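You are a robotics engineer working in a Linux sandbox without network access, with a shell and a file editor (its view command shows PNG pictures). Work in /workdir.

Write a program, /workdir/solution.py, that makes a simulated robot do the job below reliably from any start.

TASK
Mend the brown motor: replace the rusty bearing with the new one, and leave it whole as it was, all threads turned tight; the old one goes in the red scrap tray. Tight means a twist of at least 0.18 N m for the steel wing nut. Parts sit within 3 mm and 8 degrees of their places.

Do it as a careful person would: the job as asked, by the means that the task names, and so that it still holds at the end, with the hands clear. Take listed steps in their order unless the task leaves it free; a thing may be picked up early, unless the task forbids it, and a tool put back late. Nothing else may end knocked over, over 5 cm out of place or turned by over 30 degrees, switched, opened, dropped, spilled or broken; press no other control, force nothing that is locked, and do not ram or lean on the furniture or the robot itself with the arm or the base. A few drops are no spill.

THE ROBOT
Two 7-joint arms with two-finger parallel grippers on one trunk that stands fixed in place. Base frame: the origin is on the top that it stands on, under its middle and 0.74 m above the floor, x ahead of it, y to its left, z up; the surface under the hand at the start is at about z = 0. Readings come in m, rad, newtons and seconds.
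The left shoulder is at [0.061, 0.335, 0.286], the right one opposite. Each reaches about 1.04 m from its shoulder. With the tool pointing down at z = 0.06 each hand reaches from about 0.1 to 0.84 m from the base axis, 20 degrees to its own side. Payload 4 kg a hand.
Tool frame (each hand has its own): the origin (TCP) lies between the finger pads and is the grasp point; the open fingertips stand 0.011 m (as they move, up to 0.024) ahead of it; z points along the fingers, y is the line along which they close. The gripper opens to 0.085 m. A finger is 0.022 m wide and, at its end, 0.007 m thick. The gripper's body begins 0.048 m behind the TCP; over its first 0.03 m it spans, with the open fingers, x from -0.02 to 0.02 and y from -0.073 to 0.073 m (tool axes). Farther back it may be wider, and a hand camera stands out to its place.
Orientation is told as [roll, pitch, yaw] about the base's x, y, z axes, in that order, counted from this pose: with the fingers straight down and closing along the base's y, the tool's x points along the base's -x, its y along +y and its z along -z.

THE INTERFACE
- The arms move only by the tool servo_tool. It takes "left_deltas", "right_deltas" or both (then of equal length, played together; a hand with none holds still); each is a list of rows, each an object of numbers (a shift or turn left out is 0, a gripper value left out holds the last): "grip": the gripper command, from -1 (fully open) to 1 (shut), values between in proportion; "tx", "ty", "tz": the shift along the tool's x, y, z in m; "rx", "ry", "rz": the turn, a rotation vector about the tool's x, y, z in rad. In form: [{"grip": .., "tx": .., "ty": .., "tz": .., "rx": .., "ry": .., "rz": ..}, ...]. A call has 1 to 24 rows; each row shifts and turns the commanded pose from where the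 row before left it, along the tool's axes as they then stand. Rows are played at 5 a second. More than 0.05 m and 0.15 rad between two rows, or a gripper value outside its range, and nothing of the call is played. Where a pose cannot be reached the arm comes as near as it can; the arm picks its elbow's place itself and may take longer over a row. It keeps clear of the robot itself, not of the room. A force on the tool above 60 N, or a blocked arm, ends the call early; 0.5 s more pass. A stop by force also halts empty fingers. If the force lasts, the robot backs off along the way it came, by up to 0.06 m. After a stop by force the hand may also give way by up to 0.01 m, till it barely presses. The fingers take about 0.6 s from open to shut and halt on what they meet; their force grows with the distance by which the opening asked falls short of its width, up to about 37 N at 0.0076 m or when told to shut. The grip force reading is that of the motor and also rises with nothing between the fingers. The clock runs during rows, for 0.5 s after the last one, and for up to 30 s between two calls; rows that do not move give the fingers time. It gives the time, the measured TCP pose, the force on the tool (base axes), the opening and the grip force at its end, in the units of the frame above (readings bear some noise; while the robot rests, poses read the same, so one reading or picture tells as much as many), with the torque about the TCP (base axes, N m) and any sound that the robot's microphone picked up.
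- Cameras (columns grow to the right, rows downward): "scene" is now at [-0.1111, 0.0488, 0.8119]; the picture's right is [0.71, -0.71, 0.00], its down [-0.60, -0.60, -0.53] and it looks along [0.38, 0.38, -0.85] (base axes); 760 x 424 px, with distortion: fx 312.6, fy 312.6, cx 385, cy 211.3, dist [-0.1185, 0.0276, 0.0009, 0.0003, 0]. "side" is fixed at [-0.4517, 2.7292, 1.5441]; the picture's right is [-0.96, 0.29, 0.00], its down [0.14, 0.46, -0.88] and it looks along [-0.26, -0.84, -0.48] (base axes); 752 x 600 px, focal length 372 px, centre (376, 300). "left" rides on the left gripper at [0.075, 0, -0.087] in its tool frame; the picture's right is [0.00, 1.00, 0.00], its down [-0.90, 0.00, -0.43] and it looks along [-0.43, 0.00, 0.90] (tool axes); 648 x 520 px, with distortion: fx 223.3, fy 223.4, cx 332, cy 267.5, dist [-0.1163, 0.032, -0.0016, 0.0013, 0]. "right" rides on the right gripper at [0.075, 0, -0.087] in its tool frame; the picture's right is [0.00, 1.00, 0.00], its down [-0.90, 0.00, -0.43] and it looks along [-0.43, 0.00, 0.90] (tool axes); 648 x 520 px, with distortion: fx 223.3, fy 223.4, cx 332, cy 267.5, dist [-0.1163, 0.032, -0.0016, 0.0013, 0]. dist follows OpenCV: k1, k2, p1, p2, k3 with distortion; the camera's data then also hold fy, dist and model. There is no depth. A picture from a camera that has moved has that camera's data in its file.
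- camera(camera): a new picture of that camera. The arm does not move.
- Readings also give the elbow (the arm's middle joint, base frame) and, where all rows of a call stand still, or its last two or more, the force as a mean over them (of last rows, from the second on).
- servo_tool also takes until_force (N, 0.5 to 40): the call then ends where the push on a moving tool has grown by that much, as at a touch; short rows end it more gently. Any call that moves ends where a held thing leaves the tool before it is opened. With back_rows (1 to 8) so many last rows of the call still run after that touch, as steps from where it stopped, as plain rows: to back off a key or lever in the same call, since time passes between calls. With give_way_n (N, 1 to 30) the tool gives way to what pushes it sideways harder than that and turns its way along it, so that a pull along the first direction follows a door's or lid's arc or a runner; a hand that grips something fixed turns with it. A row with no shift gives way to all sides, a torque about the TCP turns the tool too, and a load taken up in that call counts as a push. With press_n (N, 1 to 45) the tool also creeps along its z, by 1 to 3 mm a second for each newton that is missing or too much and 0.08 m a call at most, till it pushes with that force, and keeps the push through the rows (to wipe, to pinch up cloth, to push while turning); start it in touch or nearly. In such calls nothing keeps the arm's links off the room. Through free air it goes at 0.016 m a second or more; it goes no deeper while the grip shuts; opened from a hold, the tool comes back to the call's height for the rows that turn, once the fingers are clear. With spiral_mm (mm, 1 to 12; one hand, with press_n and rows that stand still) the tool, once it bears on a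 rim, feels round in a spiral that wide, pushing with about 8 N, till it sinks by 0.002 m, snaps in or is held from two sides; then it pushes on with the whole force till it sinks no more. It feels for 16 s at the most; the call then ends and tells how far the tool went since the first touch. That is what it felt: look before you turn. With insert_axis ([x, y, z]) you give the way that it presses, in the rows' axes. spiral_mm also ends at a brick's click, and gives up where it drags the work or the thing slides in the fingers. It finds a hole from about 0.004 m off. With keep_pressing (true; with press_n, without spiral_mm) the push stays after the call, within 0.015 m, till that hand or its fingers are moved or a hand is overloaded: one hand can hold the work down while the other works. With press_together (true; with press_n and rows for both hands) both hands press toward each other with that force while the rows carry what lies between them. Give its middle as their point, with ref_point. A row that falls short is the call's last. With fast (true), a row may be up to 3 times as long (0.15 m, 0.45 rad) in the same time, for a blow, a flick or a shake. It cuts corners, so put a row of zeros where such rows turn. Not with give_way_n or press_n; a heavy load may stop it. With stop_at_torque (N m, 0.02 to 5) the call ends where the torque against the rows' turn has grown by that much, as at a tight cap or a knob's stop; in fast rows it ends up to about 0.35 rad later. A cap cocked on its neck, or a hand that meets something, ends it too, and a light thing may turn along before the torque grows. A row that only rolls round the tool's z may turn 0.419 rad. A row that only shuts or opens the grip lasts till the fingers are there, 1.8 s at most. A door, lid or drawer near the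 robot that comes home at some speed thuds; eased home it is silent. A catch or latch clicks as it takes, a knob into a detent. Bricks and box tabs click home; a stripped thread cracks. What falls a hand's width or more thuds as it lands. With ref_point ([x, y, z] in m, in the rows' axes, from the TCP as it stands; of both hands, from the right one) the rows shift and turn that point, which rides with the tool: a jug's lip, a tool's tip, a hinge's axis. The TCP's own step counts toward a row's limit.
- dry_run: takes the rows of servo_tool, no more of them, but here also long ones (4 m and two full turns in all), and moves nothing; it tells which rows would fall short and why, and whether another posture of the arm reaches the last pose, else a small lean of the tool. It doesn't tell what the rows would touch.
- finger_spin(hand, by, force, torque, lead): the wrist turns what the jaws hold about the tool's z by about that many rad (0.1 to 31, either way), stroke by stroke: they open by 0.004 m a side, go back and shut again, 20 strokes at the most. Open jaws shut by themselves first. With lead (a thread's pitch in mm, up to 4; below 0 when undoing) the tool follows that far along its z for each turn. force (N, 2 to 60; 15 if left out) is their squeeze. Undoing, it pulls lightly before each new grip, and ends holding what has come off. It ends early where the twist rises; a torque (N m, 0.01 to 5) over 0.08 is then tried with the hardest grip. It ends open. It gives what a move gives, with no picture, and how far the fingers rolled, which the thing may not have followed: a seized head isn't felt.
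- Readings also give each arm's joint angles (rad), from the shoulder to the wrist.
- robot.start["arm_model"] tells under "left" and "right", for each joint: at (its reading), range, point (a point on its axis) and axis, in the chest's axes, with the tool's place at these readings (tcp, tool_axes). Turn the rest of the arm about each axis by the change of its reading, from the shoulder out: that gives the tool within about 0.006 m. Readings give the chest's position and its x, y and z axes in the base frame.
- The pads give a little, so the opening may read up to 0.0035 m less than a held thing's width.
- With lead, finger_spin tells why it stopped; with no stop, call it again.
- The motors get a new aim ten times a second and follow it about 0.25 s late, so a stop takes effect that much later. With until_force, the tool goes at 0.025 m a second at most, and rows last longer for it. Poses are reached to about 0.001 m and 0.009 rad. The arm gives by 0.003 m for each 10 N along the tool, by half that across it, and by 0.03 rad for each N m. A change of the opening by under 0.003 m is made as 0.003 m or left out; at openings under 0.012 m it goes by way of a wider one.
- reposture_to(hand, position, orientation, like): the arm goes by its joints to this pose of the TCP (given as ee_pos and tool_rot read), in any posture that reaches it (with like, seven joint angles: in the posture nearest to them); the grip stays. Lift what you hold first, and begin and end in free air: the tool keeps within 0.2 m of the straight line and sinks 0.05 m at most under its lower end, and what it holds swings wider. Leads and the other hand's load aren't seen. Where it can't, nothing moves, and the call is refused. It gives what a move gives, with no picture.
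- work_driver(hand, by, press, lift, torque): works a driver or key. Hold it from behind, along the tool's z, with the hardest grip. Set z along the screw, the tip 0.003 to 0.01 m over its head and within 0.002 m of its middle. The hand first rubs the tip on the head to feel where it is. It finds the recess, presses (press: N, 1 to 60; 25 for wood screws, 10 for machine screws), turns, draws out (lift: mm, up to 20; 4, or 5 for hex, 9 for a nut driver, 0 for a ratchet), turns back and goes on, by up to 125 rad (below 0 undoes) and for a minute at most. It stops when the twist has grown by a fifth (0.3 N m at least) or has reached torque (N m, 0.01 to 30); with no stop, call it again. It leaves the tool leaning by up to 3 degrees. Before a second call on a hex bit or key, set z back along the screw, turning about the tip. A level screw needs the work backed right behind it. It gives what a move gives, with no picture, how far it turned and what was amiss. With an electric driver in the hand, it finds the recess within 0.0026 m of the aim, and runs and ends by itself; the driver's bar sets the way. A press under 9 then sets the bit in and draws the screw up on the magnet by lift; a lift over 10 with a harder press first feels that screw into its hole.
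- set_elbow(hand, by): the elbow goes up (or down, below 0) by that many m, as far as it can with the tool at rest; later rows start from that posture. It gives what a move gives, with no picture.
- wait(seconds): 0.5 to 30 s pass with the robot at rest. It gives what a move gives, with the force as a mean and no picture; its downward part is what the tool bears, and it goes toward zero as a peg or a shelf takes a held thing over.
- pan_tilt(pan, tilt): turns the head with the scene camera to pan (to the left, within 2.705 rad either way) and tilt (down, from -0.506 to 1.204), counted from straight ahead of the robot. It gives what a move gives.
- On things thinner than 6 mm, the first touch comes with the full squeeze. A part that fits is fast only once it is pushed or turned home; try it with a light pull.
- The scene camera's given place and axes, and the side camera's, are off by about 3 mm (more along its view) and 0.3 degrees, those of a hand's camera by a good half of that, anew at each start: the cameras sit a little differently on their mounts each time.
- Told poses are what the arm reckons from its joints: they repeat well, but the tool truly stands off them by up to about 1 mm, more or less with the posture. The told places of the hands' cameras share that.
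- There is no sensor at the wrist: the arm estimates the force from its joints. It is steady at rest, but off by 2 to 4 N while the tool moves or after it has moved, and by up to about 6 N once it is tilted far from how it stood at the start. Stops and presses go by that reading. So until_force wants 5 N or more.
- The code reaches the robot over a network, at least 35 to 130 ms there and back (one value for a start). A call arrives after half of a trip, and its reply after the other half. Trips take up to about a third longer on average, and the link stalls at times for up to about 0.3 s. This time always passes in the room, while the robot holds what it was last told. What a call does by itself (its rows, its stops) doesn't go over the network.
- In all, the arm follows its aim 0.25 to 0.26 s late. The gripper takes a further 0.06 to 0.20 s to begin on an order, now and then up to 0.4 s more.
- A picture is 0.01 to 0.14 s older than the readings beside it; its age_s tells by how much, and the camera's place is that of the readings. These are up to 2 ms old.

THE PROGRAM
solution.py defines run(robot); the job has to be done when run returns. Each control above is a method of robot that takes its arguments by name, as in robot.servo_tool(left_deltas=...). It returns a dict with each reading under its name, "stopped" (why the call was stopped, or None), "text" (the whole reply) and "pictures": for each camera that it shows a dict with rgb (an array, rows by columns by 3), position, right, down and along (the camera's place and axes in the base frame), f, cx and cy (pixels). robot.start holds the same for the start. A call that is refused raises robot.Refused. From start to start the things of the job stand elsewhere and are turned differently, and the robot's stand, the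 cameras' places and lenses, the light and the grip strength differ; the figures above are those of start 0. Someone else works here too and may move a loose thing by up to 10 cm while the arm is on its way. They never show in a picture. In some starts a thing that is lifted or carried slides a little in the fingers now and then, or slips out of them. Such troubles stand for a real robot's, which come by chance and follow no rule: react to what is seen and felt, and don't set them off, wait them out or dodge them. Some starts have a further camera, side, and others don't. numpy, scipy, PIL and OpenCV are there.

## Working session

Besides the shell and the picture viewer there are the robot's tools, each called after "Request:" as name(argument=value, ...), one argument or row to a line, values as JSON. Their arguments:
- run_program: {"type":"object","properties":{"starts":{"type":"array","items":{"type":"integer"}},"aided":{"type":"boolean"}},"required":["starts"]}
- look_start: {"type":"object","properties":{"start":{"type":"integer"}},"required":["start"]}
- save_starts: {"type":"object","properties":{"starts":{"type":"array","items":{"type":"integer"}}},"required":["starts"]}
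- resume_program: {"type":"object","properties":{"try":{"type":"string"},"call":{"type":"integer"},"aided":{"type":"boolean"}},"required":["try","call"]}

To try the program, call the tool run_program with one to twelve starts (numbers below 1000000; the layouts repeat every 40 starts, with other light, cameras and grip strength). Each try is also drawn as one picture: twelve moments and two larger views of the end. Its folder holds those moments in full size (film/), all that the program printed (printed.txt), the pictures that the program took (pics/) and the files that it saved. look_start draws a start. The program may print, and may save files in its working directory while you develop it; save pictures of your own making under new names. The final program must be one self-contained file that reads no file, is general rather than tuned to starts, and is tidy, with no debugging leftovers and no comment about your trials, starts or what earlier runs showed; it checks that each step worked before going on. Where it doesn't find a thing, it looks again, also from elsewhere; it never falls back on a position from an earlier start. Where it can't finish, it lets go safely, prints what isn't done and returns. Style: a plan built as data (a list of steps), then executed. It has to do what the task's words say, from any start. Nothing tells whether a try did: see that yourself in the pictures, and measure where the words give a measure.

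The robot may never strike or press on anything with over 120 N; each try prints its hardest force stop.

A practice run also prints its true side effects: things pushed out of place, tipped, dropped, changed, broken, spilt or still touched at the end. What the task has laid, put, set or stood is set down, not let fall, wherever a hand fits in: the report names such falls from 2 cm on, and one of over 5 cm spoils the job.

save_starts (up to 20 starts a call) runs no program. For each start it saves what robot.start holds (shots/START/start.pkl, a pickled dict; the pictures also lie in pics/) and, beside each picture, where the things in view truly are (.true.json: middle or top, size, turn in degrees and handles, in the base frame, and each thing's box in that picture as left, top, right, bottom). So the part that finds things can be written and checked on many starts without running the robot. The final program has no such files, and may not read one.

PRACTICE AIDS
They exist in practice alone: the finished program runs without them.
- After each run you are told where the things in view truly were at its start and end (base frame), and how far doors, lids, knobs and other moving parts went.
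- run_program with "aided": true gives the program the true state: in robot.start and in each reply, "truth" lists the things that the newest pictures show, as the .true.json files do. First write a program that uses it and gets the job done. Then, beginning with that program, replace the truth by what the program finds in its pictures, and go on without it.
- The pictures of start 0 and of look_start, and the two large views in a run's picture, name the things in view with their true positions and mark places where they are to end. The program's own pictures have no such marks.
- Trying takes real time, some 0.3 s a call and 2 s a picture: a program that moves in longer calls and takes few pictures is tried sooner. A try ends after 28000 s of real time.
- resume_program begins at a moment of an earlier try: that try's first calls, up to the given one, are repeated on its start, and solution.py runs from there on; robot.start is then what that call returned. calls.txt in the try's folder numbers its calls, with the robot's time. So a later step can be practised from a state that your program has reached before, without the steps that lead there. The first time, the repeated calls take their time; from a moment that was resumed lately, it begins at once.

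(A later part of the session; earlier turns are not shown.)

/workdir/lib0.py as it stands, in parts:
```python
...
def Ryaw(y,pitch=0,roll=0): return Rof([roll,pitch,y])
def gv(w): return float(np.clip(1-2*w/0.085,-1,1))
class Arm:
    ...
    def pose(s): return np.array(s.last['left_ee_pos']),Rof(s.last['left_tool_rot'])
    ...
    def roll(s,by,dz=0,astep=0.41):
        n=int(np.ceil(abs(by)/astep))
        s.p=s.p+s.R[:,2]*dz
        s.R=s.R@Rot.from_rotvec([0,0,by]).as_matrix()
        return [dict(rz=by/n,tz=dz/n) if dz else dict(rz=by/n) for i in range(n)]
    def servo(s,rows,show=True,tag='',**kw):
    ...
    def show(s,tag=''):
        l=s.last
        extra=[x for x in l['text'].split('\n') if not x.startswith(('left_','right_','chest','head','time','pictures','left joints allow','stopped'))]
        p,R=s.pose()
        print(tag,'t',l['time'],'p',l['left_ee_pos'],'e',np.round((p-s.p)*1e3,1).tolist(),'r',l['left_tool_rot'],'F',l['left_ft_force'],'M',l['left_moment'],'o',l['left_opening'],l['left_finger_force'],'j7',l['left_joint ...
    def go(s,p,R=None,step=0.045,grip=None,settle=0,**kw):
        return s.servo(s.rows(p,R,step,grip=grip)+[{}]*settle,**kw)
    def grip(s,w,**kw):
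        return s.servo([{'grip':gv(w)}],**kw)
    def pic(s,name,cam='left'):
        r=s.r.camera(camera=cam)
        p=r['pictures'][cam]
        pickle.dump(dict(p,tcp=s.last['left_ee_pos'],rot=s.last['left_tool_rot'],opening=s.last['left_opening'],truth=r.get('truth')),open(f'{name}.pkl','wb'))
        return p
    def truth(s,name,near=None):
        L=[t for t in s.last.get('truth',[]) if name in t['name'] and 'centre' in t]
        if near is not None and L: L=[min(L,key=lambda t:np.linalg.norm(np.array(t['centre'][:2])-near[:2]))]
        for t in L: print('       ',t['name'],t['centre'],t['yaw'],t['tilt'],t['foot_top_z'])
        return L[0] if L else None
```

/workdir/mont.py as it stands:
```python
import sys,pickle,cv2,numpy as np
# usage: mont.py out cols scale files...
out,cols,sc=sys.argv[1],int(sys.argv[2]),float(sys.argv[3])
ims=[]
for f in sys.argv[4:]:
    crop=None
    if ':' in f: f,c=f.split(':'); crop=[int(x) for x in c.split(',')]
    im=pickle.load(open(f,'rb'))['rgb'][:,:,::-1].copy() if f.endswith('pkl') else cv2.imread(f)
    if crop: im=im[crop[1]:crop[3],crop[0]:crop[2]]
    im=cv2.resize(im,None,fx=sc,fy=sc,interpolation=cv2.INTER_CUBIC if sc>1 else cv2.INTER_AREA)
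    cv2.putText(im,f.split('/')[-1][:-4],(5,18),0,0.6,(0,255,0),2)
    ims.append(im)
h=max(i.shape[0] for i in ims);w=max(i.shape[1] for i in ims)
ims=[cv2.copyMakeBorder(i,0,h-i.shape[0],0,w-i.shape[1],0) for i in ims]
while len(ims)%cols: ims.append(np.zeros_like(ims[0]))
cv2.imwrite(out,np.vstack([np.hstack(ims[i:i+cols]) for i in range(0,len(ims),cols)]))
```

```bash
cd /workdir; cat > body.py <<'EOF'
def pol(r,deg): return r*np.array([np.cos(np.radians(deg)),np.sin(np.radians(deg)),0])
def Z(z): return np.array([0,0,z])
def run(robot):
    t0=time.time()
    a=Arm(robot)
    C=np.array([0.4843,0.5549,0.0])
    U=pol(1,45);V=pol(1,135)
    Y0=-2.356; Y=Ryaw(Y0)
    def yaw_to(y):
        cur=np.arctan2(-a.R[1,0],-a.R[0,0])
        if cur>0.9: cur-=2*np.pi
        return a.roll(cur-y) if abs(cur-y)>1e-6 else []
    def mv(p,yaw=None,settle=1,show=False,**kw):
        rows=a.rows(p)+(yaw_to(yaw) if yaw is not None else [])+[{}]*settle
        a.servo(rows,show=show,**kw)
    mv(C+Z(0.25),Y0)
    for i,y in enumerate([-0.785,-2.356,-3.93,-5.2]):
        mv(C+Z(0.18),y); a.pic(f'm{i}')
    mv(C+Z(0.18),Y0)
    a.go(C+Z(0.122),step=0.03,show=False); a.grip(0.045,tag='canopy'); a.pic('canopy_held')
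    a.go(C+Z(0.175),step=0.015,show=False)
    Pc=C-0.29*U-0.12*V
    a.go(Pc+Z(0.175),show=False); a.go(Pc+Z(0.042),show=False)
    a.go(Pc+Z(0.03),step=0.003,until_force=6,tag='canopy down'); a.grip(0.075,show=False); mv(Pc+Z(0.12)); a.pic('canopy_on_board')
    a.truth('canopy')
    Ns=[C+pol(0.0866,d) for d in (195,-45,75)]
    Ps=[C-0.225*U-0.145*V+0.055*i*U for i in range(3)]
    for i,(N,P) in enumerate(zip(Ns,Ps)):
        a.servo(a.rows(N+Z(0.15),grip=0.024)+a.rows(N+Z(0.11))+[{}],show=False)
        a.pic(f'nut{i}_above')
        z=0.078
        a.go(N+Z(z),step=0.015,settle=1,tag=f'nut{i}')
        for k in range(16):
            rows=[{'grip':1}]+yaw_to(-0.785)
            if k>=11:
                a.servo(rows+[{}],show=False)
                z0=a.last['left_ee_pos'][2]
                a.go(N+Z(z+0.004),settle=1,tag=f'pull{k}'); a.truth('nut',N)
                if a.last['left_ee_pos'][2]-z0>0.002: break
                rows=[]
            z+=0.0005 if k else 0.0002
            rows+=[{'grip':gv(0.024)}]+a.rows(N+Z(z+0.018))+yaw_to(-3.927)+a.rows(N+Z(z),step=0.02)
            a.servo(rows,show=False)
        a.pic(f'nut{i}_held')
        a.go(N+Z(0.105),step=0.01,show=False); a.pic(f'nut{i}_lifted'); a.truth('nut',N)
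        a.go(N+Z(0.16),show=False); mv(P+Z(0.16),Y0); a.go(P+Z(0.042),show=False)
        a.go(P+Z(0.03),step=0.003,until_force=6,tag='nut down'); a.grip(0.024,show=False); mv(P+Z(0.07)); a.pic(f'nut{i}_board'); a.truth('nut',P)
        mv(P+Z(0.15))
    a.grip(0.07,show=False)
    mv(C+Z(0.18)); a.pic('cover_bare')
    a.go(C+Z(0.1),step=0.02,tag='cover',settle=1); a.grip(0,tag='cover grip'); a.pic('cover_held')
    a.go(C+Z(0.112),step=0.002,tag='cover lift',settle=2); a.truth('cover'); a.pic('cover_lift')
    a.go(C+Z(0.195),step=0.01,tag='cover up',settle=2); a.pic('cover_up'); a.truth('cover'); a.truth('rusty'); a.truth('fan motor')
    Pv=C+0.21*U+0.03*V
    a.go(Pv+Z(0.195),step=0.03,tag='cover over'); a.go(Pv+Z(0.07),step=0.03,tag='cover low')
    a.go(Pv+Z(0.05),step=0.003,until_force=6,tag='cover down'); a.grip(0.07,show=False); mv(Pv+Z(0.15)); a.pic('cover_board'); a.truth('cover')
    mv(Pv+Z(0.18))
    for i,y in enumerate([-0.785,-3.93,-2.356]):
        mv(C+Z(0.18),y); a.pic(f'open{i}')
    a.grip(0.055,show=False)
    a.go(C+Z(0.0915),step=0.02,settle=1,tag='bearing'); a.pic('rusty_open'); a.grip(0,tag='rusty grip'); a.pic('rusty_held')
    for j in range(8):
        a.go(C+Z(0.0915+0.002*(j+1)),step=0.002,settle=1,tag='pull'); a.truth('rusty'); a.truth('fan motor')
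    a.go(C+Z(0.17),step=0.01,tag='rusty up'); a.pic('rusty_up'); a.truth('rusty')
    T=np.array([t for t in robot.start['truth'] if 'tray' in t['name'] and 'centre' in t][0]['centre']); T[2]=0
    a.go(T+Z(0.17),show=False); a.go(T+Z(0.045),show=False)
    a.go(T+Z(0.03),step=0.003,until_force=6,tag='rusty down'); a.grip(0.05,show=False); mv(T+Z(0.12)); a.pic('rusty_tray'); a.truth('rusty')
    B=np.array([t for t in robot.start['truth'] if 'new bearing' in t['name']][0]['centre']); B[2]=0
    mv(B+Z(0.12),-0.785); a.pic('new_above')
    print('real',time.time()-t0)
EOF
cat lib0.py body.py > solution.py
```

```text
(no output)
```

Request:
run_program(
  starts=[0,1,3],
  aided=true,
)

```text
start 0: the program ran to its end; ended at 373 s after 156 calls; force stops 0; side effects: none; picture: runs/008_start0/film.png
truly, at the start (base frame, m): new bearing middle [0.321, 0.605, 0.015], turned 77.0 degrees; motor top cover middle [0.484, 0.555, 0.072], turned -135.0 degrees; cream canopy middle [0.484, 0.555, 0.108], turned -135.0 degrees; steel wing nut middle [0.546, 0.494, 0.06], turned -135.0 degrees; steel wing nut middle [0.507, 0.639, 0.06], turned -135.0 degrees; steel wing nut middle [0.401, 0.533, 0.06], turned -135.0 degrees; red scrap tray top [0.226, 0.417, 0.013], turned -135.0 degrees; blue work t-shirt middle [0.258, 0.078, 0.044], its own corners (two of the hem, then the upper outer ends) [[0.186, 0.139, 0.003], [0.278, 0.084, 0.002], [0.113, 0.047, 0.012], [0.252, 0.168, 0.001]], the middle of its top edge [0.313, -0.021, 0.004], 12% lying open; ceiling fan motor middle [0.484, 0.555, 0.071], turned -135.0 degrees; ceiling fan job board middle [0.495, 0.544, 0.016], turned -135.0 degrees; red scrap tray middle [0.226, 0.417, 0.02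], turned -135.0 degrees; ceiling fan leaflet middle [0.687, 0.331, 0.133], turned -136.0 degrees; bright starting coil middle [0.152, -0.11, 0.034], turned -45.0 degrees; dark running coil middle [0.103, -0.06, 0.034], turned -45.0 degrees
truly, at the end (base frame, m): new bearing middle [0.321, 0.605, 0.015], turned 77.0 degrees; motor top cover middle [0.614, 0.725, 0.033], turned -135.0 degrees; cream canopy middle [0.365, 0.265, 0.021], turned -135.0 degrees; steel wing nut middle [0.467, 0.332, 0.018], turned -156.0 degrees; steel wing nut middle [0.506, 0.37, 0.018], turned -156.0 degrees; steel wing nut middle [0.429, 0.293, 0.018], turned -156.0 degrees; rusty bearing middle [0.243, 0.422, 0.03], turned -119.0 degrees; red scrap tray top [0.227, 0.417, 0.013], turned -135.0 degrees; ceiling fan motor middle [0.486, 0.554, 0.071], turned -135.0 degrees; ceiling fan job board middle [0.495, 0.544, 0.016], turned -135.0 degrees; red scrap tray middle [0.227, 0.417, 0.02], turned -135.0 degrees; blue work t-shirt middle [0.258, 0.078, 0.044], its own corners (two of the hem, then the upper outer ends) [[0.186, 0.139, 0.003], [0.278, 0.084, 0.002], [0.113, 0.047, 0.012], [0.252, 0.168, 0.001]], the middle of its top edge [0.313, -0.021, 0.004], 12% lying open; bright starting coil middle [0.152, -0.11, 0.034], turned -45.0 degrees; dark running coil middle [0.103, -0.06, 0.034], turned -45.0 degrees
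0.5543, 0.0952] e [1.1, -0.6, -0.3] r [-0.002, 0.002, -2.355] F [-1.9, -0.4, -0.7] M [-0.01, 0.0, -0.08] o 0.0333 36.3 j7 -0.194  
        rusty bearing [0.486, 0.554, 0.077] -135.0 0 [0.072, 0.083]
        ceiling fan motor [0.486, 0.554, 0.071] -135.0 0 [0.012, 0.13]
pull t 352.7 p [0.4854, 0.5545, 0.0974] e [1.1, -0.4, -0.1] r [-0.002, 0.002, -2.355] F [-0.8, 0.7, -1.9] M [-0.1, 0.14, -0.01] o 0.0333 36.3 j7 -0.194  
        rusty bearing [0.486, 0.555, 0.08] -135.0 0 [0.074, 0.085]
        ceiling fan motor [0.486, 0.554, 0.071] -135.0 0 [0.012, 0.13]
pull t 353.9 p [0.4853, 0.5546, 0.0989] e [1.0, -0.3, -0.6] r [-0.002, 0.002, -2.355] F [-0.2, 1.2, -1.5] M [-0.18, 0.13, -0.13] o 0.0333 36.3 j7 -0.195  
        rusty bearing [0.486, 0.555, 0.081] -135.0 0 [0.076, 0.087]
        ceiling fan motor [0.486, 0.554, 0.071] -135.0 0 [0.012, 0.13]
pull t 354.8 p [0.4852, 0.5545, 0.1011] e [0.9, -0.4, -0.4] r [-0.002, 0.002, -2.355] F [-0.6, 1.1, -1.3] M [-0.21, -0.03, -0.04] o 0.0333 37.0 j7 -0.195  
        rusty bearing [0.486, 0.555, 0.083] -135.0 0 [0.078, 0.089]
        ceiling fan motor [0.486, 0.554, 0.071] -135.0 0 [0.012, 0.13]
pull t 356.0 p [0.4853, 0.5545, 0.1038] e [1.0, -0.4, 0.3] r [-0.002, 0.002, -2.355] F [-0.1, 1.2, -1.0] M [-0.24, 0.04, -0.01] o 0.0333 36.7 j7 -0.195  
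        rusty bearing [0.486, 0.555, 0.086] -135.0 0 [0.08, 0.092]
        ceiling fan motor [0.486, 0.554, 0.071] -135.0 0 [0.012, 0.13]
pull t 357.2 p [0.4853, 0.5547, 0.1052] e [1.0, -0.2, -0.3] r [-0.002, 0.0, -2.355] F [-0.8, -0.2, -1.6] M [-0.29, 0.11, -0.09] o 0.0333 36.7 j7 -0.195  
        rusty bearing [0.486, 0.555, 0.087] -135.0 0 [0.082, 0.093]
        ceiling fan motor [0.486, 0.554, 0.071] -135.0 0 [0.012, 0.13]
pull t 358.3 p [0.4854, 0.5544, 0.1071] e [1.1, -0.5, -0.4] r [-0.002, 0.002, -2.355] F [-0.3, 0.6, -0.8] M [-0.23, 0.06, -0.12] o 0.0333 37.0 j7 -0.197  
        rusty bearing [0.486, 0.555, 0.09] -135.0 0 [0.084, 0.095]
        ceiling fan motor [0.486, 0.554, 0.071] -135.0 0 [0.012, 0.13]
rusty up t 360.4 p [0.4851, 0.5544, 0.17] e [0.8, -0.5, 0.0] r [-0.002, 0.002, -2.355] F [-0.5, -1.2, -1.4] M [0.09, 0.06, -0.15] o 0.0333 36.6 j7 -0.213  
        rusty bearing [0.486, 0.554, 0.152] -135.0 0 [0.147, 0.158]
rusty down t 367.5 p [0.2294, 0.418, 0.1107] e [3.4, 1.0, 80.7] r [0.0, -0.007, -2.358] F [-1.4, 0.1, 0.6] M [-0.08, -0.05, 0.06] o 0.0333 37.1 j7 -1.466  
        rusty bearing [0.243, 0.422, 0.03] -119.0 90 [0.008, 0.051]
real 598.9761824607849

start 1: the program ran to its end; ended at 368 s after 156 calls; force stops 0; side effects: none; picture: runs/008_start1/film.png
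truly, at the start (base frame, m): new bearing middle [0.424, 0.399, 0.015], turned -91.0 degrees; motor top cover middle [0.484, 0.555, 0.072], turned -135.0 degrees; cream canopy middle [0.484, 0.555, 0.108], turned -135.0 degrees; steel wing nut middle [0.546, 0.494, 0.06], turned -135.0 degrees; steel wing nut middle [0.507, 0.639, 0.06], turned -135.0 degrees; steel wing nut middle [0.401, 0.533, 0.06], turned -135.0 degrees; red scrap tray top [0.279, 0.416, 0.013], turned 13.0 degrees; ceiling fan motor middle [0.484, 0.555, 0.071], turned -135.0 degrees; red scrap tray middle [0.279, 0.416, 0.02], turned 13.0 degrees; ceiling fan job board middle [0.495, 0.544, 0.016], turned -135.0 degrees; blue work t-shirt middle [0.258, 0.078, 0.044], its own corners (two of the hem, then the upper outer ends) [[0.186, 0.139, 0.003], [0.278, 0.084, 0.002], [0.113, 0.047, 0.012], [0.252, 0.168, 0.001]], the middle of its top edge [0.313, -0.021, 0.004], 12% lying open; ceiling fan leaflet middle [0.73, 0.314, 0.133], turned -146.0 degrees; bright starting coil middle [0.152, -0.11, 0.034], turned -45.0 degrees
truly, at the end (base frame, m): new bearing middle [0.424, 0.399, 0.015], turned -91.0 degrees; motor top cover middle [0.612, 0.726, 0.033], turned -135.0 degrees; cream canopy middle [0.363, 0.266, 0.021], turned -135.0 degrees; steel wing nut middle [0.467, 0.332, 0.018], turned -156.0 degrees; steel wing nut middle [0.506, 0.372, 0.018], turned -156.0 degrees; steel wing nut middle [0.427, 0.295, 0.018], turned -155.0 degrees; rusty bearing middle [0.279, 0.417, 0.019], turned -134.0 degrees; red scrap tray top [0.279, 0.416, 0.013], turned 13.0 degrees; red scrap tray middle [0.279, 0.416, 0.02], turned 13.0 degrees; ceiling fan motor middle [0.485, 0.555, 0.071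], turned -135.0 degrees; ceiling fan job board middle [0.495, 0.544, 0.016], turned -135.0 degrees; ceiling fan leaflet middle [0.73, 0.314, 0.133], turned -146.0 degrees; blue work t-shirt middle [0.258, 0.078, 0.044], its own corners (two of the hem, then the upper outer ends) [[0.186, 0.139, 0.003], [0.278, 0.084, 0.002], [0.113, 0.047, 0.012], [0.252, 0.168, 0.001]], the middle of its top edge [0.313, -0.021, 0.004], 12% lying open; bright starting coil middle [0.152, -0.11, 0.034], turned -45.0 degrees
   rusty bearing [0.485, 0.555, 0.077] -134.0 0 [0.072, 0.083]
        ceiling fan motor [0.485, 0.555, 0.071] -135.0 0 [0.012, 0.13]
pull t 350.3 p [0.4846, 0.5545, 0.0963] e [0.3, -0.4, -1.2] r [0.003, -0.002, -2.36] F [3.9, -2.6, -1.3] M [0.03, 0.19, -0.21] o 0.0336 31.2 j7 -0.084  
        rusty bearing [0.485, 0.555, 0.078] -134.0 0 [0.073, 0.084]
        ceiling fan motor [0.485, 0.555, 0.071] -135.0 0 [0.012, 0.13]
pull t 351.5 p [0.4844, 0.5547, 0.099] e [0.1, -0.2, -0.5] r [0.003, -0.002, -2.36] F [3.1, -2.3, -1.9] M [0.13, -0.2, -0.16] o 0.0336 31.5 j7 -0.086  
        rusty bearing [0.485, 0.555, 0.081] -134.0 0 [0.075, 0.086]
        ceiling fan motor [0.485, 0.555, 0.071] -135.0 0 [0.012, 0.13]
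pull t 352.4 p [0.4845, 0.5548, 0.1011] e [0.2, -0.1, -0.4] r [0.003, -0.002, -2.36] F [1.3, -2.3, -0.9] M [0.0, -0.24, -0.16] o 0.0336 31.5 j7 -0.087  
        rusty bearing [0.485, 0.555, 0.083] -134.0 0 [0.077, 0.088]
        ceiling fan motor [0.485, 0.555, 0.071] -135.0 0 [0.012, 0.13]
pull t 353.6 p [0.4841, 0.5545, 0.1023] e [-0.2, -0.4, -1.2] r [0.003, 0.0, -2.36] F [2.5, -2.0, -2.2] M [0.11, -0.31, -0.07] o 0.0336 32.2 j7 -0.087  
        rusty bearing [0.485, 0.555, 0.084] -134.0 0 [0.079, 0.09]
        ceiling fan motor [0.485, 0.555, 0.071] -135.0 0 [0.012, 0.13]
pull t 354.8 p [0.4842, 0.5545, 0.1047] e [-0.1, -0.4, -0.8] r [0.003, 0.0, -2.358] F [3.6, -2.9, -3.0] M [0.2, -0.17, -0.31] o 0.0336 31.8 j7 -0.089  
        rusty bearing [0.485, 0.555, 0.087] -134.0 0 [0.081, 0.092]
        ceiling fan motor [0.485, 0.555, 0.071] -135.0 0 [0.012, 0.13]
pull t 356.0 p [0.4844, 0.5549, 0.1062] e [0.1, 0.0, -1.3] r [0.003, -0.002, -2.36] F [3.0, -2.9, -2.0] M [0.29, -0.11, -0.21] o 0.0336 31.7 j7 -0.089  
        rusty bearing [0.485, 0.555, 0.088] -134.0 0 [0.083, 0.094]
        ceiling fan motor [0.485, 0.555, 0.071] -135.0 0 [0.012, 0.13]
rusty up t 357.9 p [0.4841, 0.5561, 0.1702] e [-0.2, 1.2, 0.2] r [0.002, 0.0, -2.358] F [0.5, -1.7, 0.5] M [0.57, -0.06, -0.19] o 0.0336 31.5 j7 -0.122  
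        rusty bearing [0.484, 0.557, 0.152] -134.0 0 [0.146, 0.158]
rusty down t 362.8 p [0.2786, 0.4166, 0.0365] e [-0.4, 0.6, 6.5] r [0.002, 0.0, -2.356] F [0.0, 0.6, 2.9] M [-0.02, -0.05, -0.2] o 0.0336 31.0 j7 -0.501 stopped in row 5 (left hand): the force on the tool changed by as much as was asked; the commanded pose now lies on the row's line, as far along as th 
        rusty bearing [0.279, 0.417, 0.019] -134.0 0 [0.013, 0.024]
real 579.8282971382141

start 3: the program ran to its end; ended at 374 s after 156 calls; force stops 0; side effects: none; picture: runs/008_start3/film.png
truly, at the start (base frame, m): new bearing middle [0.357, 0.457, 0.015], turned -147.0 degrees; motor top cover middle [0.484, 0.555, 0.072], turned -135.0 degrees; cream canopy middle [0.484, 0.555, 0.108], turned -135.0 degrees; steel wing nut middle [0.546, 0.494, 0.06], turned -135.0 degrees; steel wing nut middle [0.507, 0.639, 0.06], turned -135.0 degrees; steel wing nut middle [0.401, 0.533, 0.06], turned -135.0 degrees; red scrap tray top [0.221, 0.472, 0.013], turned -148.0 degrees; blue work t-shirt middle [0.258, 0.079, 0.044], its own corners (two of the hem, then the upper outer ends) [[0.186, 0.139, 0.003], [0.278, 0.084, 0.002], [0.113, 0.047, 0.012], [0.251, 0.169, 0.001]], the middle of its top edge [0.313, -0.021, 0.004], 12% lying open; ceiling fan motor middle [0.484, 0.555, 0.071], turned -135.0 degrees; red scrap tray middle [0.221, 0.472, 0.02], turned -148.0 degrees; ceiling fan job board middle [0.495, 0.544, 0.016], turned -135.0 degrees; bright starting coil middle [0.152, -0.11, 0.034], turned -45.0 degrees; dark running coil middle [0.103, -0.06, 0.034], turned -45.0 degrees
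truly, at the end (base frame, m): new bearing middle [0.357, 0.457, 0.015], turned -147.0 degrees; motor top cover middle [0.613, 0.725, 0.033], turned -134.0 degrees; cream canopy middle [0.365, 0.265, 0.021], turned -135.0 degrees; steel wing nut middle [0.467, 0.332, 0.018], turned -156.0 degrees; steel wing nut middle [0.506, 0.371, 0.018], turned -156.0 degrees; steel wing nut middle [0.429, 0.293, 0.018], turned -156.0 degrees; rusty bearing middle [0.229, 0.48, 0.019], turned -139.0 degrees; red scrap tray top [0.222, 0.472, 0.013], turned -148.0 degrees; red scrap tray middle [0.222, 0.472, 0.02], turned -148.0 degrees; ceiling fan motor middle [0.486, 0.555, 0.071], turned -134.0 degrees; ceiling fan job board middle [0.495, 0.544, 0.016], turned -135.0 degrees; blue work t-shirt middle [0.258, 0.079, 0.044], its own corners (two of the hem, then the upper outer ends) [[0.186, 0.139, 0.003], [0.278, 0.084, 0.002], [0.113, 0.047, 0.012], [0.251, 0.169, 0.001]], the middle of its top edge [0.313, -0.021, 0.004], 12% lying open; ceiling fan leaflet middle [0.752, 0.355, 0.133], turned -141.0 degrees; bright starting coil middle [0.152, -0.11, 0.034], turned -45.0 degrees; dark running coil middle [0.103, -0.06, 0.034], turned -45.0 degrees
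       rusty bearing [0.485, 0.555, 0.077] -133.0 0 [0.072, 0.083]
        ceiling fan motor [0.486, 0.555, 0.071] -134.0 0 [0.012, 0.13]
pull t 349.2 p [0.4849, 0.5547, 0.0972] e [0.6, -0.2, -0.3] r [0.002, 0.002, -2.353] F [0.0, 0.6, -0.3] M [-0.13, -0.07, -0.11] o 0.0336 44.2 j7 -0.22  
        rusty bearing [0.485, 0.554, 0.079] -133.0 0 [0.074, 0.085]
        ceiling fan motor [0.486, 0.555, 0.071] -134.0 0 [0.012, 0.13]
pull t 350.3 p [0.4847, 0.5544, 0.0992] e [0.4, -0.5, -0.3] r [0.002, 0.002, -2.353] F [0.4, 0.3, 0.5] M [-0.08, 0.07, -0.16] o 0.0336 43.4 j7 -0.22  
        rusty bearing [0.485, 0.554, 0.081] -133.0 0 [0.076, 0.087]
        ceiling fan motor [0.486, 0.555, 0.071] -134.0 0 [0.012, 0.13]
pull t 351.3 p [0.4849, 0.5544, 0.1012] e [0.6, -0.5, -0.3] r [0.002, 0.002, -2.353] F [0.7, 1.0, 0.2] M [-0.07, 0.14, -0.11] o 0.0336 43.8 j7 -0.22  
        rusty bearing [0.485, 0.554, 0.083] -133.0 0 [0.078, 0.089]
        ceiling fan motor [0.486, 0.555, 0.071] -134.0 0 [0.012, 0.13]
pull t 352.5 p [0.4847, 0.5544, 0.1032] e [0.4, -0.5, -0.3] r [0.002, 0.002, -2.353] F [0.5, 0.3, 0.7] M [-0.17, 0.09, -0.02] o 0.0336 44.1 j7 -0.22  
        rusty bearing [0.485, 0.554, 0.085] -133.0 0 [0.08, 0.091]
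        ceiling fan motor [0.486, 0.555, 0.071] -134.0 0 [0.012, 0.13]
pull t 353.6 p [0.4847, 0.5546, 0.1053] e [0.4, -0.3, -0.2] r [0.002, 0.002, -2.353] F [0.8, 0.0, 0.1] M [0.06, 0.13, -0.11] o 0.0336 43.8 j7 -0.222  
        rusty bearing [0.485, 0.554, 0.087] -133.0 0 [0.082, 0.093]
        ceiling fan motor [0.486, 0.555, 0.071] -134.0 0 [0.012, 0.13]
pull t 354.8 p [0.4846, 0.5546, 0.1073] e [0.3, -0.3, -0.2] r [0.002, 0.002, -2.353] F [-0.2, 0.3, -1.0] M [-0.07, 0.06, -0.04] o 0.0336 43.4 j7 -0.222  
        rusty bearing [0.485, 0.554, 0.089] -133.0 0 [0.084, 0.095]
        ceiling fan motor [0.486, 0.555, 0.071] -134.0 0 [0.012, 0.13]
rusty up t 356.8 p [0.4846, 0.555, 0.1701] e [0.3, 0.1, 0.1] r [0.002, 0.002, -2.353] F [0.1, 1.2, 0.5] M [-0.26, 0.12, -0.17] o 0.0336 43.6 j7 -0.232  
        rusty bearing [0.485, 0.555, 0.152] -133.0 0 [0.147, 0.158]
rusty down t 368.9 p [0.2263, 0.4749, 0.0557] e [5.3, 2.9, 25.7] r [-0.002, -0.035, -2.355] F [0.1, 1.5, 0.2] M [-0.26, -0.02, 0.07] o 0.0336 43.8 j7 -1.189  ['left hand out of reach, approached as far as the arm can: row 5 (row 5: joint 4 at its end (1 is at the shoulder); short by 0.004 m and 0.0 rad)']
        rusty bearing [0.229, 0.48, 0.019] -139.0 0 [0.013, 0.024]
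real 562.7936387062073
```

```bash
cd /workdir; cat > lg.sh <<'EOF'
#!/bin/bash
sed -E 's/ r \[[^]]*\]//; s/steel wing //; s/ j7 [-0-9.]+//; s/stopped in row ([0-9]+) \(left hand\): the force on the tool changed.*/TOUCH\1/' $1/printed.txt | tr -d ',' | awk '/^       /{printf " |%s",$0;next}{printf "\n%s",$0}' | sed -E 's/ +/ /g' | cut -c1-330
EOF
chmod +x lg.sh; ls -d runs/*; ./lg.sh $(ls -d runs/* | tail -3 | head -1); tail -n1 $(ls -d runs/* | tail -3 | sed 's#$#/printed.txt#')
```

```text
runs/002_start1
runs/004_start0
runs/005_start0
runs/006_start0
runs/007_start0
runs/008_start0
runs/008_start1
runs/008_start3

canopy t 18.1 p [0.4842 0.5547 0.1222] e [-0.1 -0.2 0.2] F [0.4 1.4 0.3] M [-0.33 0.02 -0.04] o 0.052 22.2 
canopy down t 25.8 p [0.3644 0.2653 0.0351] e [0.3 0.3 5.1] F [0.0 0.2 -0.8] M [-0.14 0.05 -0.14] o 0.052 22.0 TOUCH5 | cream canopy [0.365 0.265 0.021] -135.0 0 [0.009 0.033]
nut0 t 32.0 p [0.4009 0.5324 0.0779] e [0.2 -0.1 -0.1] F [0.3 1.4 1.0] M [-0.04 0.09 -0.11] o 0.024 0.0 
pull11 t 102.5 p [0.4012 0.5316 0.0844] e [0.5 -0.9 -2.8] F [-2.2 -2.6 -8.3] M [-0.17 0.18 -0.12] o 0.012 37.4 | nut [0.401 0.532 0.066] 114.0 0 [0.057 0.075]
pull12 t 111.2 p [0.4012 0.5325 0.0876] e [0.5 0.0 -0.1] F [0.8 -0.1 -0.7] M [-0.18 0.17 -0.04] o 0.012 36.4 | nut [0.401 0.533 0.07] -66.0 0 [0.06 0.079] | nut [0.401 0.533 0.087] -66.0 0 [0.078 0.096]
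nut down t 119.3 p [0.4289 0.2933 0.0358] e [1.2 0.0 5.8] F [0.3 0.0 0.3] M [0.05 0.23 0.05] o 0.012 36.9 TOUCH5 | nut [0.429 0.293 0.018] -156.0 0 [0.009 0.027]
nut1 t 126.2 p [0.5461 0.4935 0.0777] e [0.6 -0.2 -0.3] F [0.2 0.0 0.3] M [-0.26 0.14 -0.01] o 0.024 0.1 
pull11 t 197.5 p [0.5461 0.4937 0.0838] e [0.6 0.0 -3.4] F [1.0 1.9 -9.8] M [-0.06 0.09 0.01] o 0.012 36.3 | nut [0.546 0.493 0.066] 114.0 0 [0.057 0.075]
pull12 t 205.7 p [0.5465 0.4931 0.0882] e [1.0 -0.6 0.5] F [0.3 0.7 -0.3] M [-0.26 0.18 0.12] o 0.012 37.2 | nut [0.547 0.493 0.07] -66.0 0 [0.061 0.079] | nut [0.546 0.494 0.086] -66.0 0 [0.077 0.095]
nut down t 214.0 p [0.4676 0.3324 0.0363] e [1.0 0.2 6.3] F [-0.1 0.2 0.7] M [-0.05 0.04 0.03] o 0.012 36.6 TOUCH5 | nut [0.467 0.332 0.018] -156.0 0 [0.009 0.027]
nut2 t 221.7 p [0.5069 0.6381 0.0781] e [0.2 -0.4 0.1] F [0.4 1.1 0.6] M [-0.16 0.14 -0.04] o 0.024 0.1 
pull11 t 294.3 p [0.5075 0.6381 0.0846] e [0.8 -0.4 -2.6] F [-1.2 0.3 -7.1] M [-0.11 0.13 -0.12] o 0.012 36.8 | nut [0.508 0.638 0.066] 114.0 0 [0.057 0.075]
pull12 t 302.5 p [0.5077 0.6381 0.088] e [1.0 -0.4 0.3] F [-1.3 -1.3 0.6] M [0.31 -0.01 0.07] o 0.012 37.0 | nut [0.508 0.638 0.069] -66.0 0 [0.06 0.078] | nut [0.507 0.638 0.087] -66.0 0 [0.078 0.096]
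nut down t 310.3 p [0.5068 0.3709 0.0371] e [1.3 -0.2 7.1] F [0.1 0.5 1.5] M [-0.08 0.14 -0.08] o 0.012 37.4 TOUCH4 | nut [0.506 0.37 0.018] -156.0 0 [0.009 0.027]
cover t 318.6 p [0.4844 0.5542 0.1] e [0.1 -0.7 0.0] F [-0.7 0.1 -0.4] M [0.0 0.1 -0.21] o 0.0705 0.0 
cover grip t 320.3 p [0.4846 0.5539 0.1001] e [0.3 -1.0 0.1] F [-0.4 0.3 -1.0] M [-0.06 0.3 -0.03] o 0.0447 36.2 
cover lift t 322.5 p [0.4852 0.5545 0.1118] e [0.9 -0.4 -0.2] F [-0.2 0.8 -2.5] M [-0.22 0.07 -0.04] o 0.0447 36.5 | motor top cover [0.486 0.555 0.084] -135.0 0 [0.06 0.108]
cover up t 325.4 p [0.4852 0.5542 0.1943] e [0.9 -0.7 -0.7] F [-0.5 0.0 -2.5] M [0.11 -0.14 -0.17] o 0.0447 36.9 | motor top cover [0.486 0.555 0.166] -135.0 0 [0.142 0.19] | ceiling fan motor [0.486 0.554 0.071] -135.0 0 [0.012 0.13]
cover over t 327.6 p [0.6127 0.7248 0.1942] e [1.1 0.2 -0.8] F [0.3 0.3 -1.5] M [-0.14 0.08 -0.09] o 0.0447 36.4 
cover low t 329.4 p [0.6133 0.724 0.0697] e [1.7 -0.6 -0.3] F [-0.5 0.5 -2.9] M [-0.15 -0.08 -0.04] o 0.0447 36.9 
cover down t 331.1 p [0.6128 0.7241 0.061] e [1.2 -0.5 11.0] F [0.1 1.1 -2.4] M [-0.09 -0.01 -0.06] o 0.0447 37.0 TOUCH6 | motor top cover [0.614 0.725 0.033] -135.0 0 [0.009 0.057]
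bearing t 347.4 p [0.4848 0.5546 0.0916] e [0.5 -0.3 0.1] F [-0.7 0.6 0.6] M [-0.05 -0.01 -0.04] o 0.0555 0.1 
rusty grip t 349.2 p [0.4849 0.5545 0.0915] e [0.6 -0.4 0.0] F [-0.7 0.6 0.5] M [-0.06 0.01 -0.02] o 0.0333 36.0 
pull t 350.4 p [0.4852 0.5544 0.0931] e [0.9 -0.5 -0.4] F [-1.7 -1.1 -0.8] M [-0.08 0.1 -0.08] o 0.0333 36.5 | rusty bearing [0.486 0.555 0.075] -135.0 0 [0.07 0.081] | ceiling fan motor [0.486 0.554 0.071] -135.0 0 [0.012 0.13]
pull t 351.6 p [0.4854 0.5543 0.0952] e [1.1 -0.6 -0.3] F [-1.9 -0.4 -0.7] M [-0.01 0.0 -0.08] o 0.0333 36.3 | rusty bearing [0.486 0.554 0.077] -135.0 0 [0.072 0.083] | ceiling fan motor [0.486 0.554 0.071] -135.0 0 [0.012 0.13]
pull t 352.7 p [0.4854 0.5545 0.0974] e [1.1 -0.4 -0.1] F [-0.8 0.7 -1.9] M [-0.1 0.14 -0.01] o 0.0333 36.3 | rusty bearing [0.486 0.555 0.08] -135.0 0 [0.074 0.085] | ceiling fan motor [0.486 0.554 0.071] -135.0 0 [0.012 0.13]
pull t 353.9 p [0.4853 0.5546 0.0989] e [1.0 -0.3 -0.6] F [-0.2 1.2 -1.5] M [-0.18 0.13 -0.13] o 0.0333 36.3 | rusty bearing [0.486 0.555 0.081] -135.0 0 [0.076 0.087] | ceiling fan motor [0.486 0.554 0.071] -135.0 0 [0.012 0.13]
pull t 354.8 p [0.4852 0.5545 0.1011] e [0.9 -0.4 -0.4] F [-0.6 1.1 -1.3] M [-0.21 -0.03 -0.04] o 0.0333 37.0 | rusty bearing [0.486 0.555 0.083] -135.0 0 [0.078 0.089] | ceiling fan motor [0.486 0.554 0.071] -135.0 0 [0.012 0.13]
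pull t 356.0 p [0.4853 0.5545 0.1038] e [1.0 -0.4 0.3] F [-0.1 1.2 -1.0] M [-0.24 0.04 -0.01] o 0.0333 36.7 | rusty bearing [0.486 0.555 0.086] -135.0 0 [0.08 0.092] | ceiling fan motor [0.486 0.554 0.071] -135.0 0 [0.012 0.13]
pull t 357.2 p [0.4853 0.5547 0.1052] e [1.0 -0.2 -0.3] F [-0.8 -0.2 -1.6] M [-0.29 0.11 -0.09] o 0.0333 36.7 | rusty bearing [0.486 0.555 0.087] -135.0 0 [0.082 0.093] | ceiling fan motor [0.486 0.554 0.071] -135.0 0 [0.012 0.13]
pull t 358.3 p [0.4854 0.5544 0.1071] e [1.1 -0.5 -0.4] F [-0.3 0.6 -0.8] M [-0.23 0.06 -0.12] o 0.0333 37.0 | rusty bearing [0.486 0.555 0.09] -135.0 0 [0.084 0.095] | ceiling fan motor [0.486 0.554 0.071] -135.0 0 [0.012 0.13]
rusty up t 360.4 p [0.4851 0.5544 0.17] e [0.8 -0.5 0.0] F [-0.5 -1.2 -1.4] M [0.09 0.06 -0.15] o 0.0333 36.6 | rusty bearing [0.486 0.554 0.152] -135.0 0 [0.147 0.158]
rusty down t 367.5 p [0.2294 0.418 0.1107] e [3.4 1.0 80.7] F [-1.4 0.1 0.6] M [-0.08 -0.05 0.06] o 0.0333 37.1 | rusty bearing [0.243 0.422 0.03] -119.0 90 [0.008 0.051]
real 598.9761824607849
==> runs/008_start0/printed.txt <==
real 598.9761824607849

==> runs/008_start1/printed.txt <==
real 579.8282971382141

==> runs/008_start3/printed.txt <==
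real 562.7936387062073
```

```bash
cd /workdir; F=runs/008_start1; python3 mont.py v/a.png 4 1.2 $F/{m0,m1,canopy_on_board,nut0_above,nut0_held,nut0_lifted,nut0_board,cover_bare,cover_held,cover_lift,cover_up,cover_board,open0,rusty_open,rusty_up,new_above}.pkl:132,60,532,400
```

```text
(no output)
```

View /workdir/v/a.png

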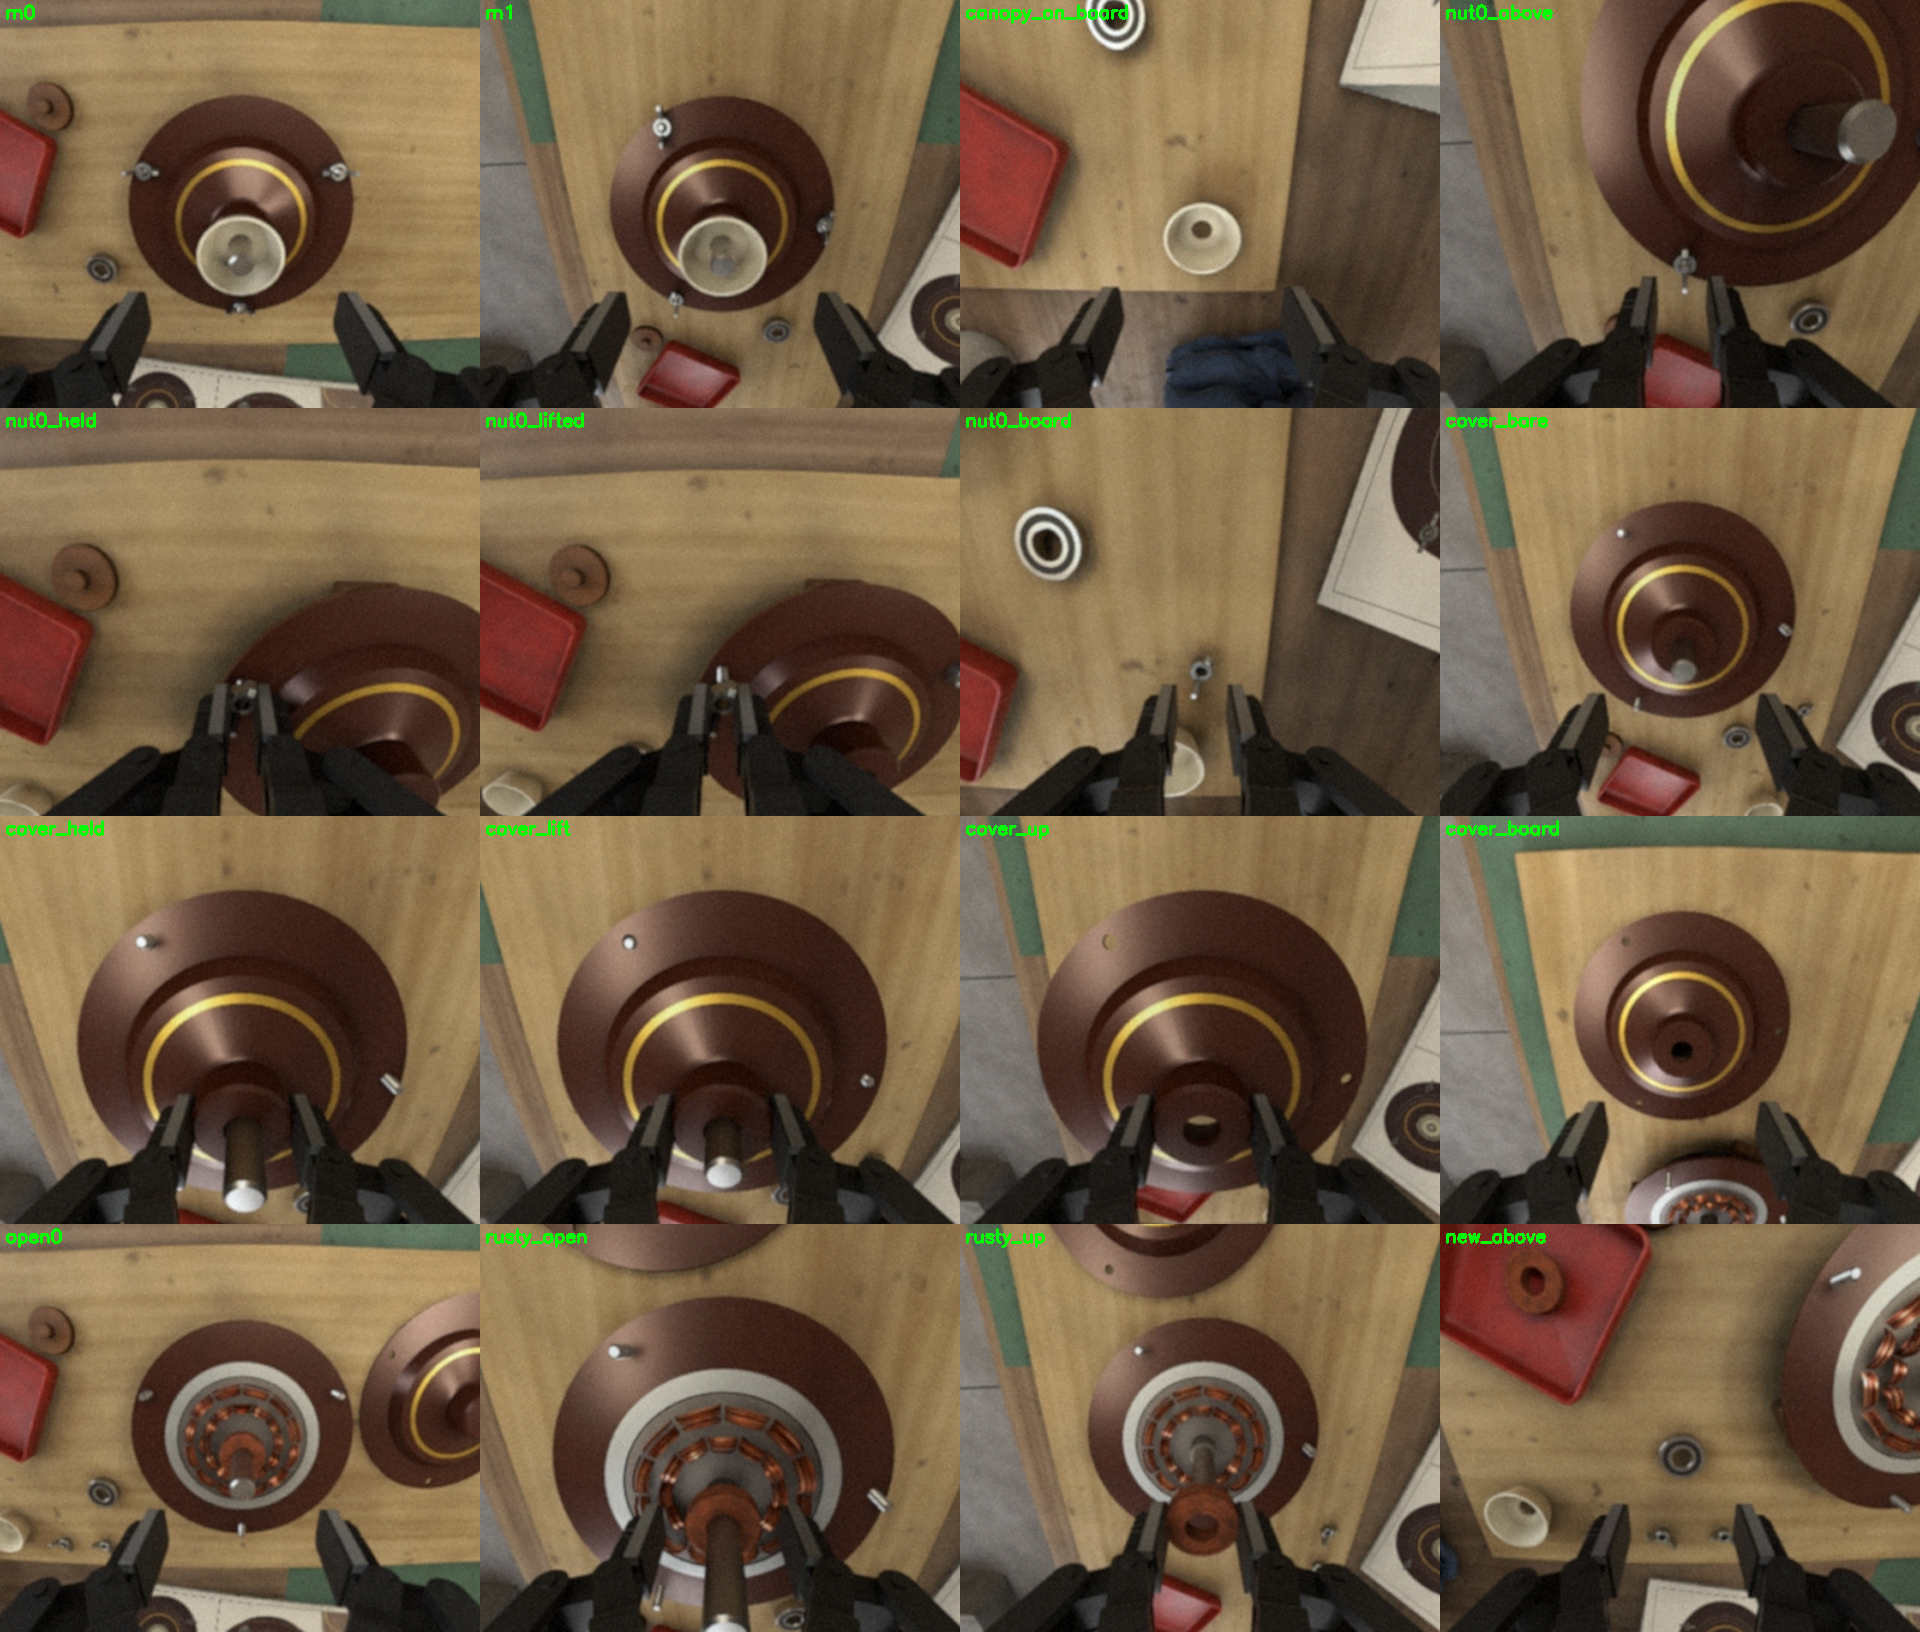

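```bash
cd /workdir; cat >> lib0.py <<'EOF'
import builtins
_log=open('log.txt','w')
def print(*a): builtins.print(*a,file=_log,flush=True)
def pol(r,deg): return r*np.array([np.cos(np.radians(deg)),np.sin(np.radians(deg)),0])
def Z(z): return np.array([0,0,z])
EOF
sed -i 's#\$1/printed.txt#$1/log.txt#' lg.sh
cat > body.py <<'EOF'
def run(robot):
    t0=time.time()
    a=Arm(robot)
    a.p=np.array([0.424,0.399,0.12]); a.R=Ryaw(-0.785)
    a.show('start')
    C=np.array([0.4848,0.555,0.0])
    U=pol(1,45);V=pol(1,135)
    Y0=-2.356; Y=Ryaw(Y0)
    def yaw_to(y):
        cur=np.arctan2(-a.R[1,0],-a.R[0,0])
        if cur>0.9: cur-=2*np.pi
        return a.roll(cur-y) if abs(cur-y)>1e-6 else []
    def mv(p,yaw=None,settle=1,show=False,**kw):
        rows=a.rows(p)+(yaw_to(yaw) if yaw is not None else [])+[{}]*settle
        a.servo(rows,show=show,**kw)
    B=np.array([0.424,0.399,0])
    mv(B+Z(0.12),Y0); a.go(B+Z(0.034),step=0.02,settle=1,tag='atB'); a.grip(0,tag='grip'); a.pic('new_held0')
    mv(B+Z(0.18)); mv(C+Z(0.18)); a.pic('new_over'); a.truth('new bear'); a.truth('fan motor')
    for off in (0.0,0.0015,0.003,-0.003,0.0):
        P=C+U*off
        mv(P+Z(0.165)); a.go(P+Z(0.14),step=0.003,until_force=8,tag=f'bearing off {off}'); a.truth('new bear')
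        if a.last['stopped']:
            a.servo([{}]*6,press_n=8,spiral_mm=5,tag='spiral'); a.truth('new bear')
            a.p=a.pose()[0]
        mv(a.p*[1,1,0]+Z(0.165))
    a.go(C+Z(0.1),step=0.005,until_force=10,tag='down'); a.go(C+Z(0.085),step=0.002,until_force=15,tag='seat'); a.truth('new bear')
    a.grip(0.055,show=False); mv(C+Z(0.18)); a.pic('new_seated'); a.truth('new bear'); a.truth('fan motor')
    Pv=np.array([0.612,0.726,0])
    a.grip(0.07,show=False); mv(Pv+Z(0.18)); a.pic('cover_above'); a.go(Pv+Z(0.061),step=0.02,settle=1,tag='at cover'); a.grip(0,tag='grip'); a.pic('cover_regrip')
    a.go(Pv+Z(0.195),step=0.02,show=False); mv(C+Z(0.195)); a.truth('cover'); a.pic('cover_over')
    for off in (0.002,0.004,0.0):
        P=C+U*off
        mv(P+Z(0.195)); a.go(P+Z(0.12),step=0.005,until_force=8,tag=f'cover off {off}'); a.truth('cover')
        if a.last['stopped']:
            a.servo([{}]*6,press_n=8,spiral_mm=5,tag='spiral'); a.truth('cover'); a.p=a.pose()[0]
        mv(a.p*[1,1,0]+Z(0.195))
    a.go(C+Z(0.125),step=0.005,until_force=8,tag='cover in')
    for dy in (3,2,1,-1,-2,-3,0):
        mv(C+Z(0.122),Y0+np.radians(dy)); a.pic(f'cover_near{dy}'); a.go(C+Z(0.094),step=0.002,until_force=8,tag=f'cover yaw {dy}'); a.truth('cover'); a.truth('fan motor')
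        if dy: mv(C+Z(0.122))
    a.grip(0.07,show=False); mv(C+Z(0.18)); a.pic('cover_seated'); a.truth('cover')
    P=np.array([0.467,0.332,0]); N=C+pol(0.0866,195)
    a.grip(0.024,show=False); mv(P+Z(0.18)); a.go(P+Z(0.036),step=0.03,settle=1,show=False); a.grip(0,tag='nut grip'); a.truth('nut',P); a.pic('nut_regrip')
    mv(P+Z(0.16)); mv(N+Z(0.16)); mv(N+Z(0.105)); a.truth('nut',N); a.pic('nut_over')
    for off in (0,0.001,0.002,0.003,-0.001,-0.002,-0.003,0):
        Q=N+U*off
        mv(Q+Z(0.1)); a.go(Q+Z(0.078),step=0.002,until_force=6,tag=f'nut off {off}'); a.truth('nut',N)
        if a.last['left_ee_pos'][2]>0.086:
            a.servo([{}]*6,press_n=6,spiral_mm=4,tag='spiral'); a.truth('nut',N); a.p=a.pose()[0]
        mv(a.p*[1,1,0]+Z(0.1))
    print('real',time.time()-t0)
EOF
cat lib0.py body.py > solution.py; tail -2 runs/008_start1/calls.txt
```

```text
155 367.7 s servo_tool
156 367.8 s camera
```

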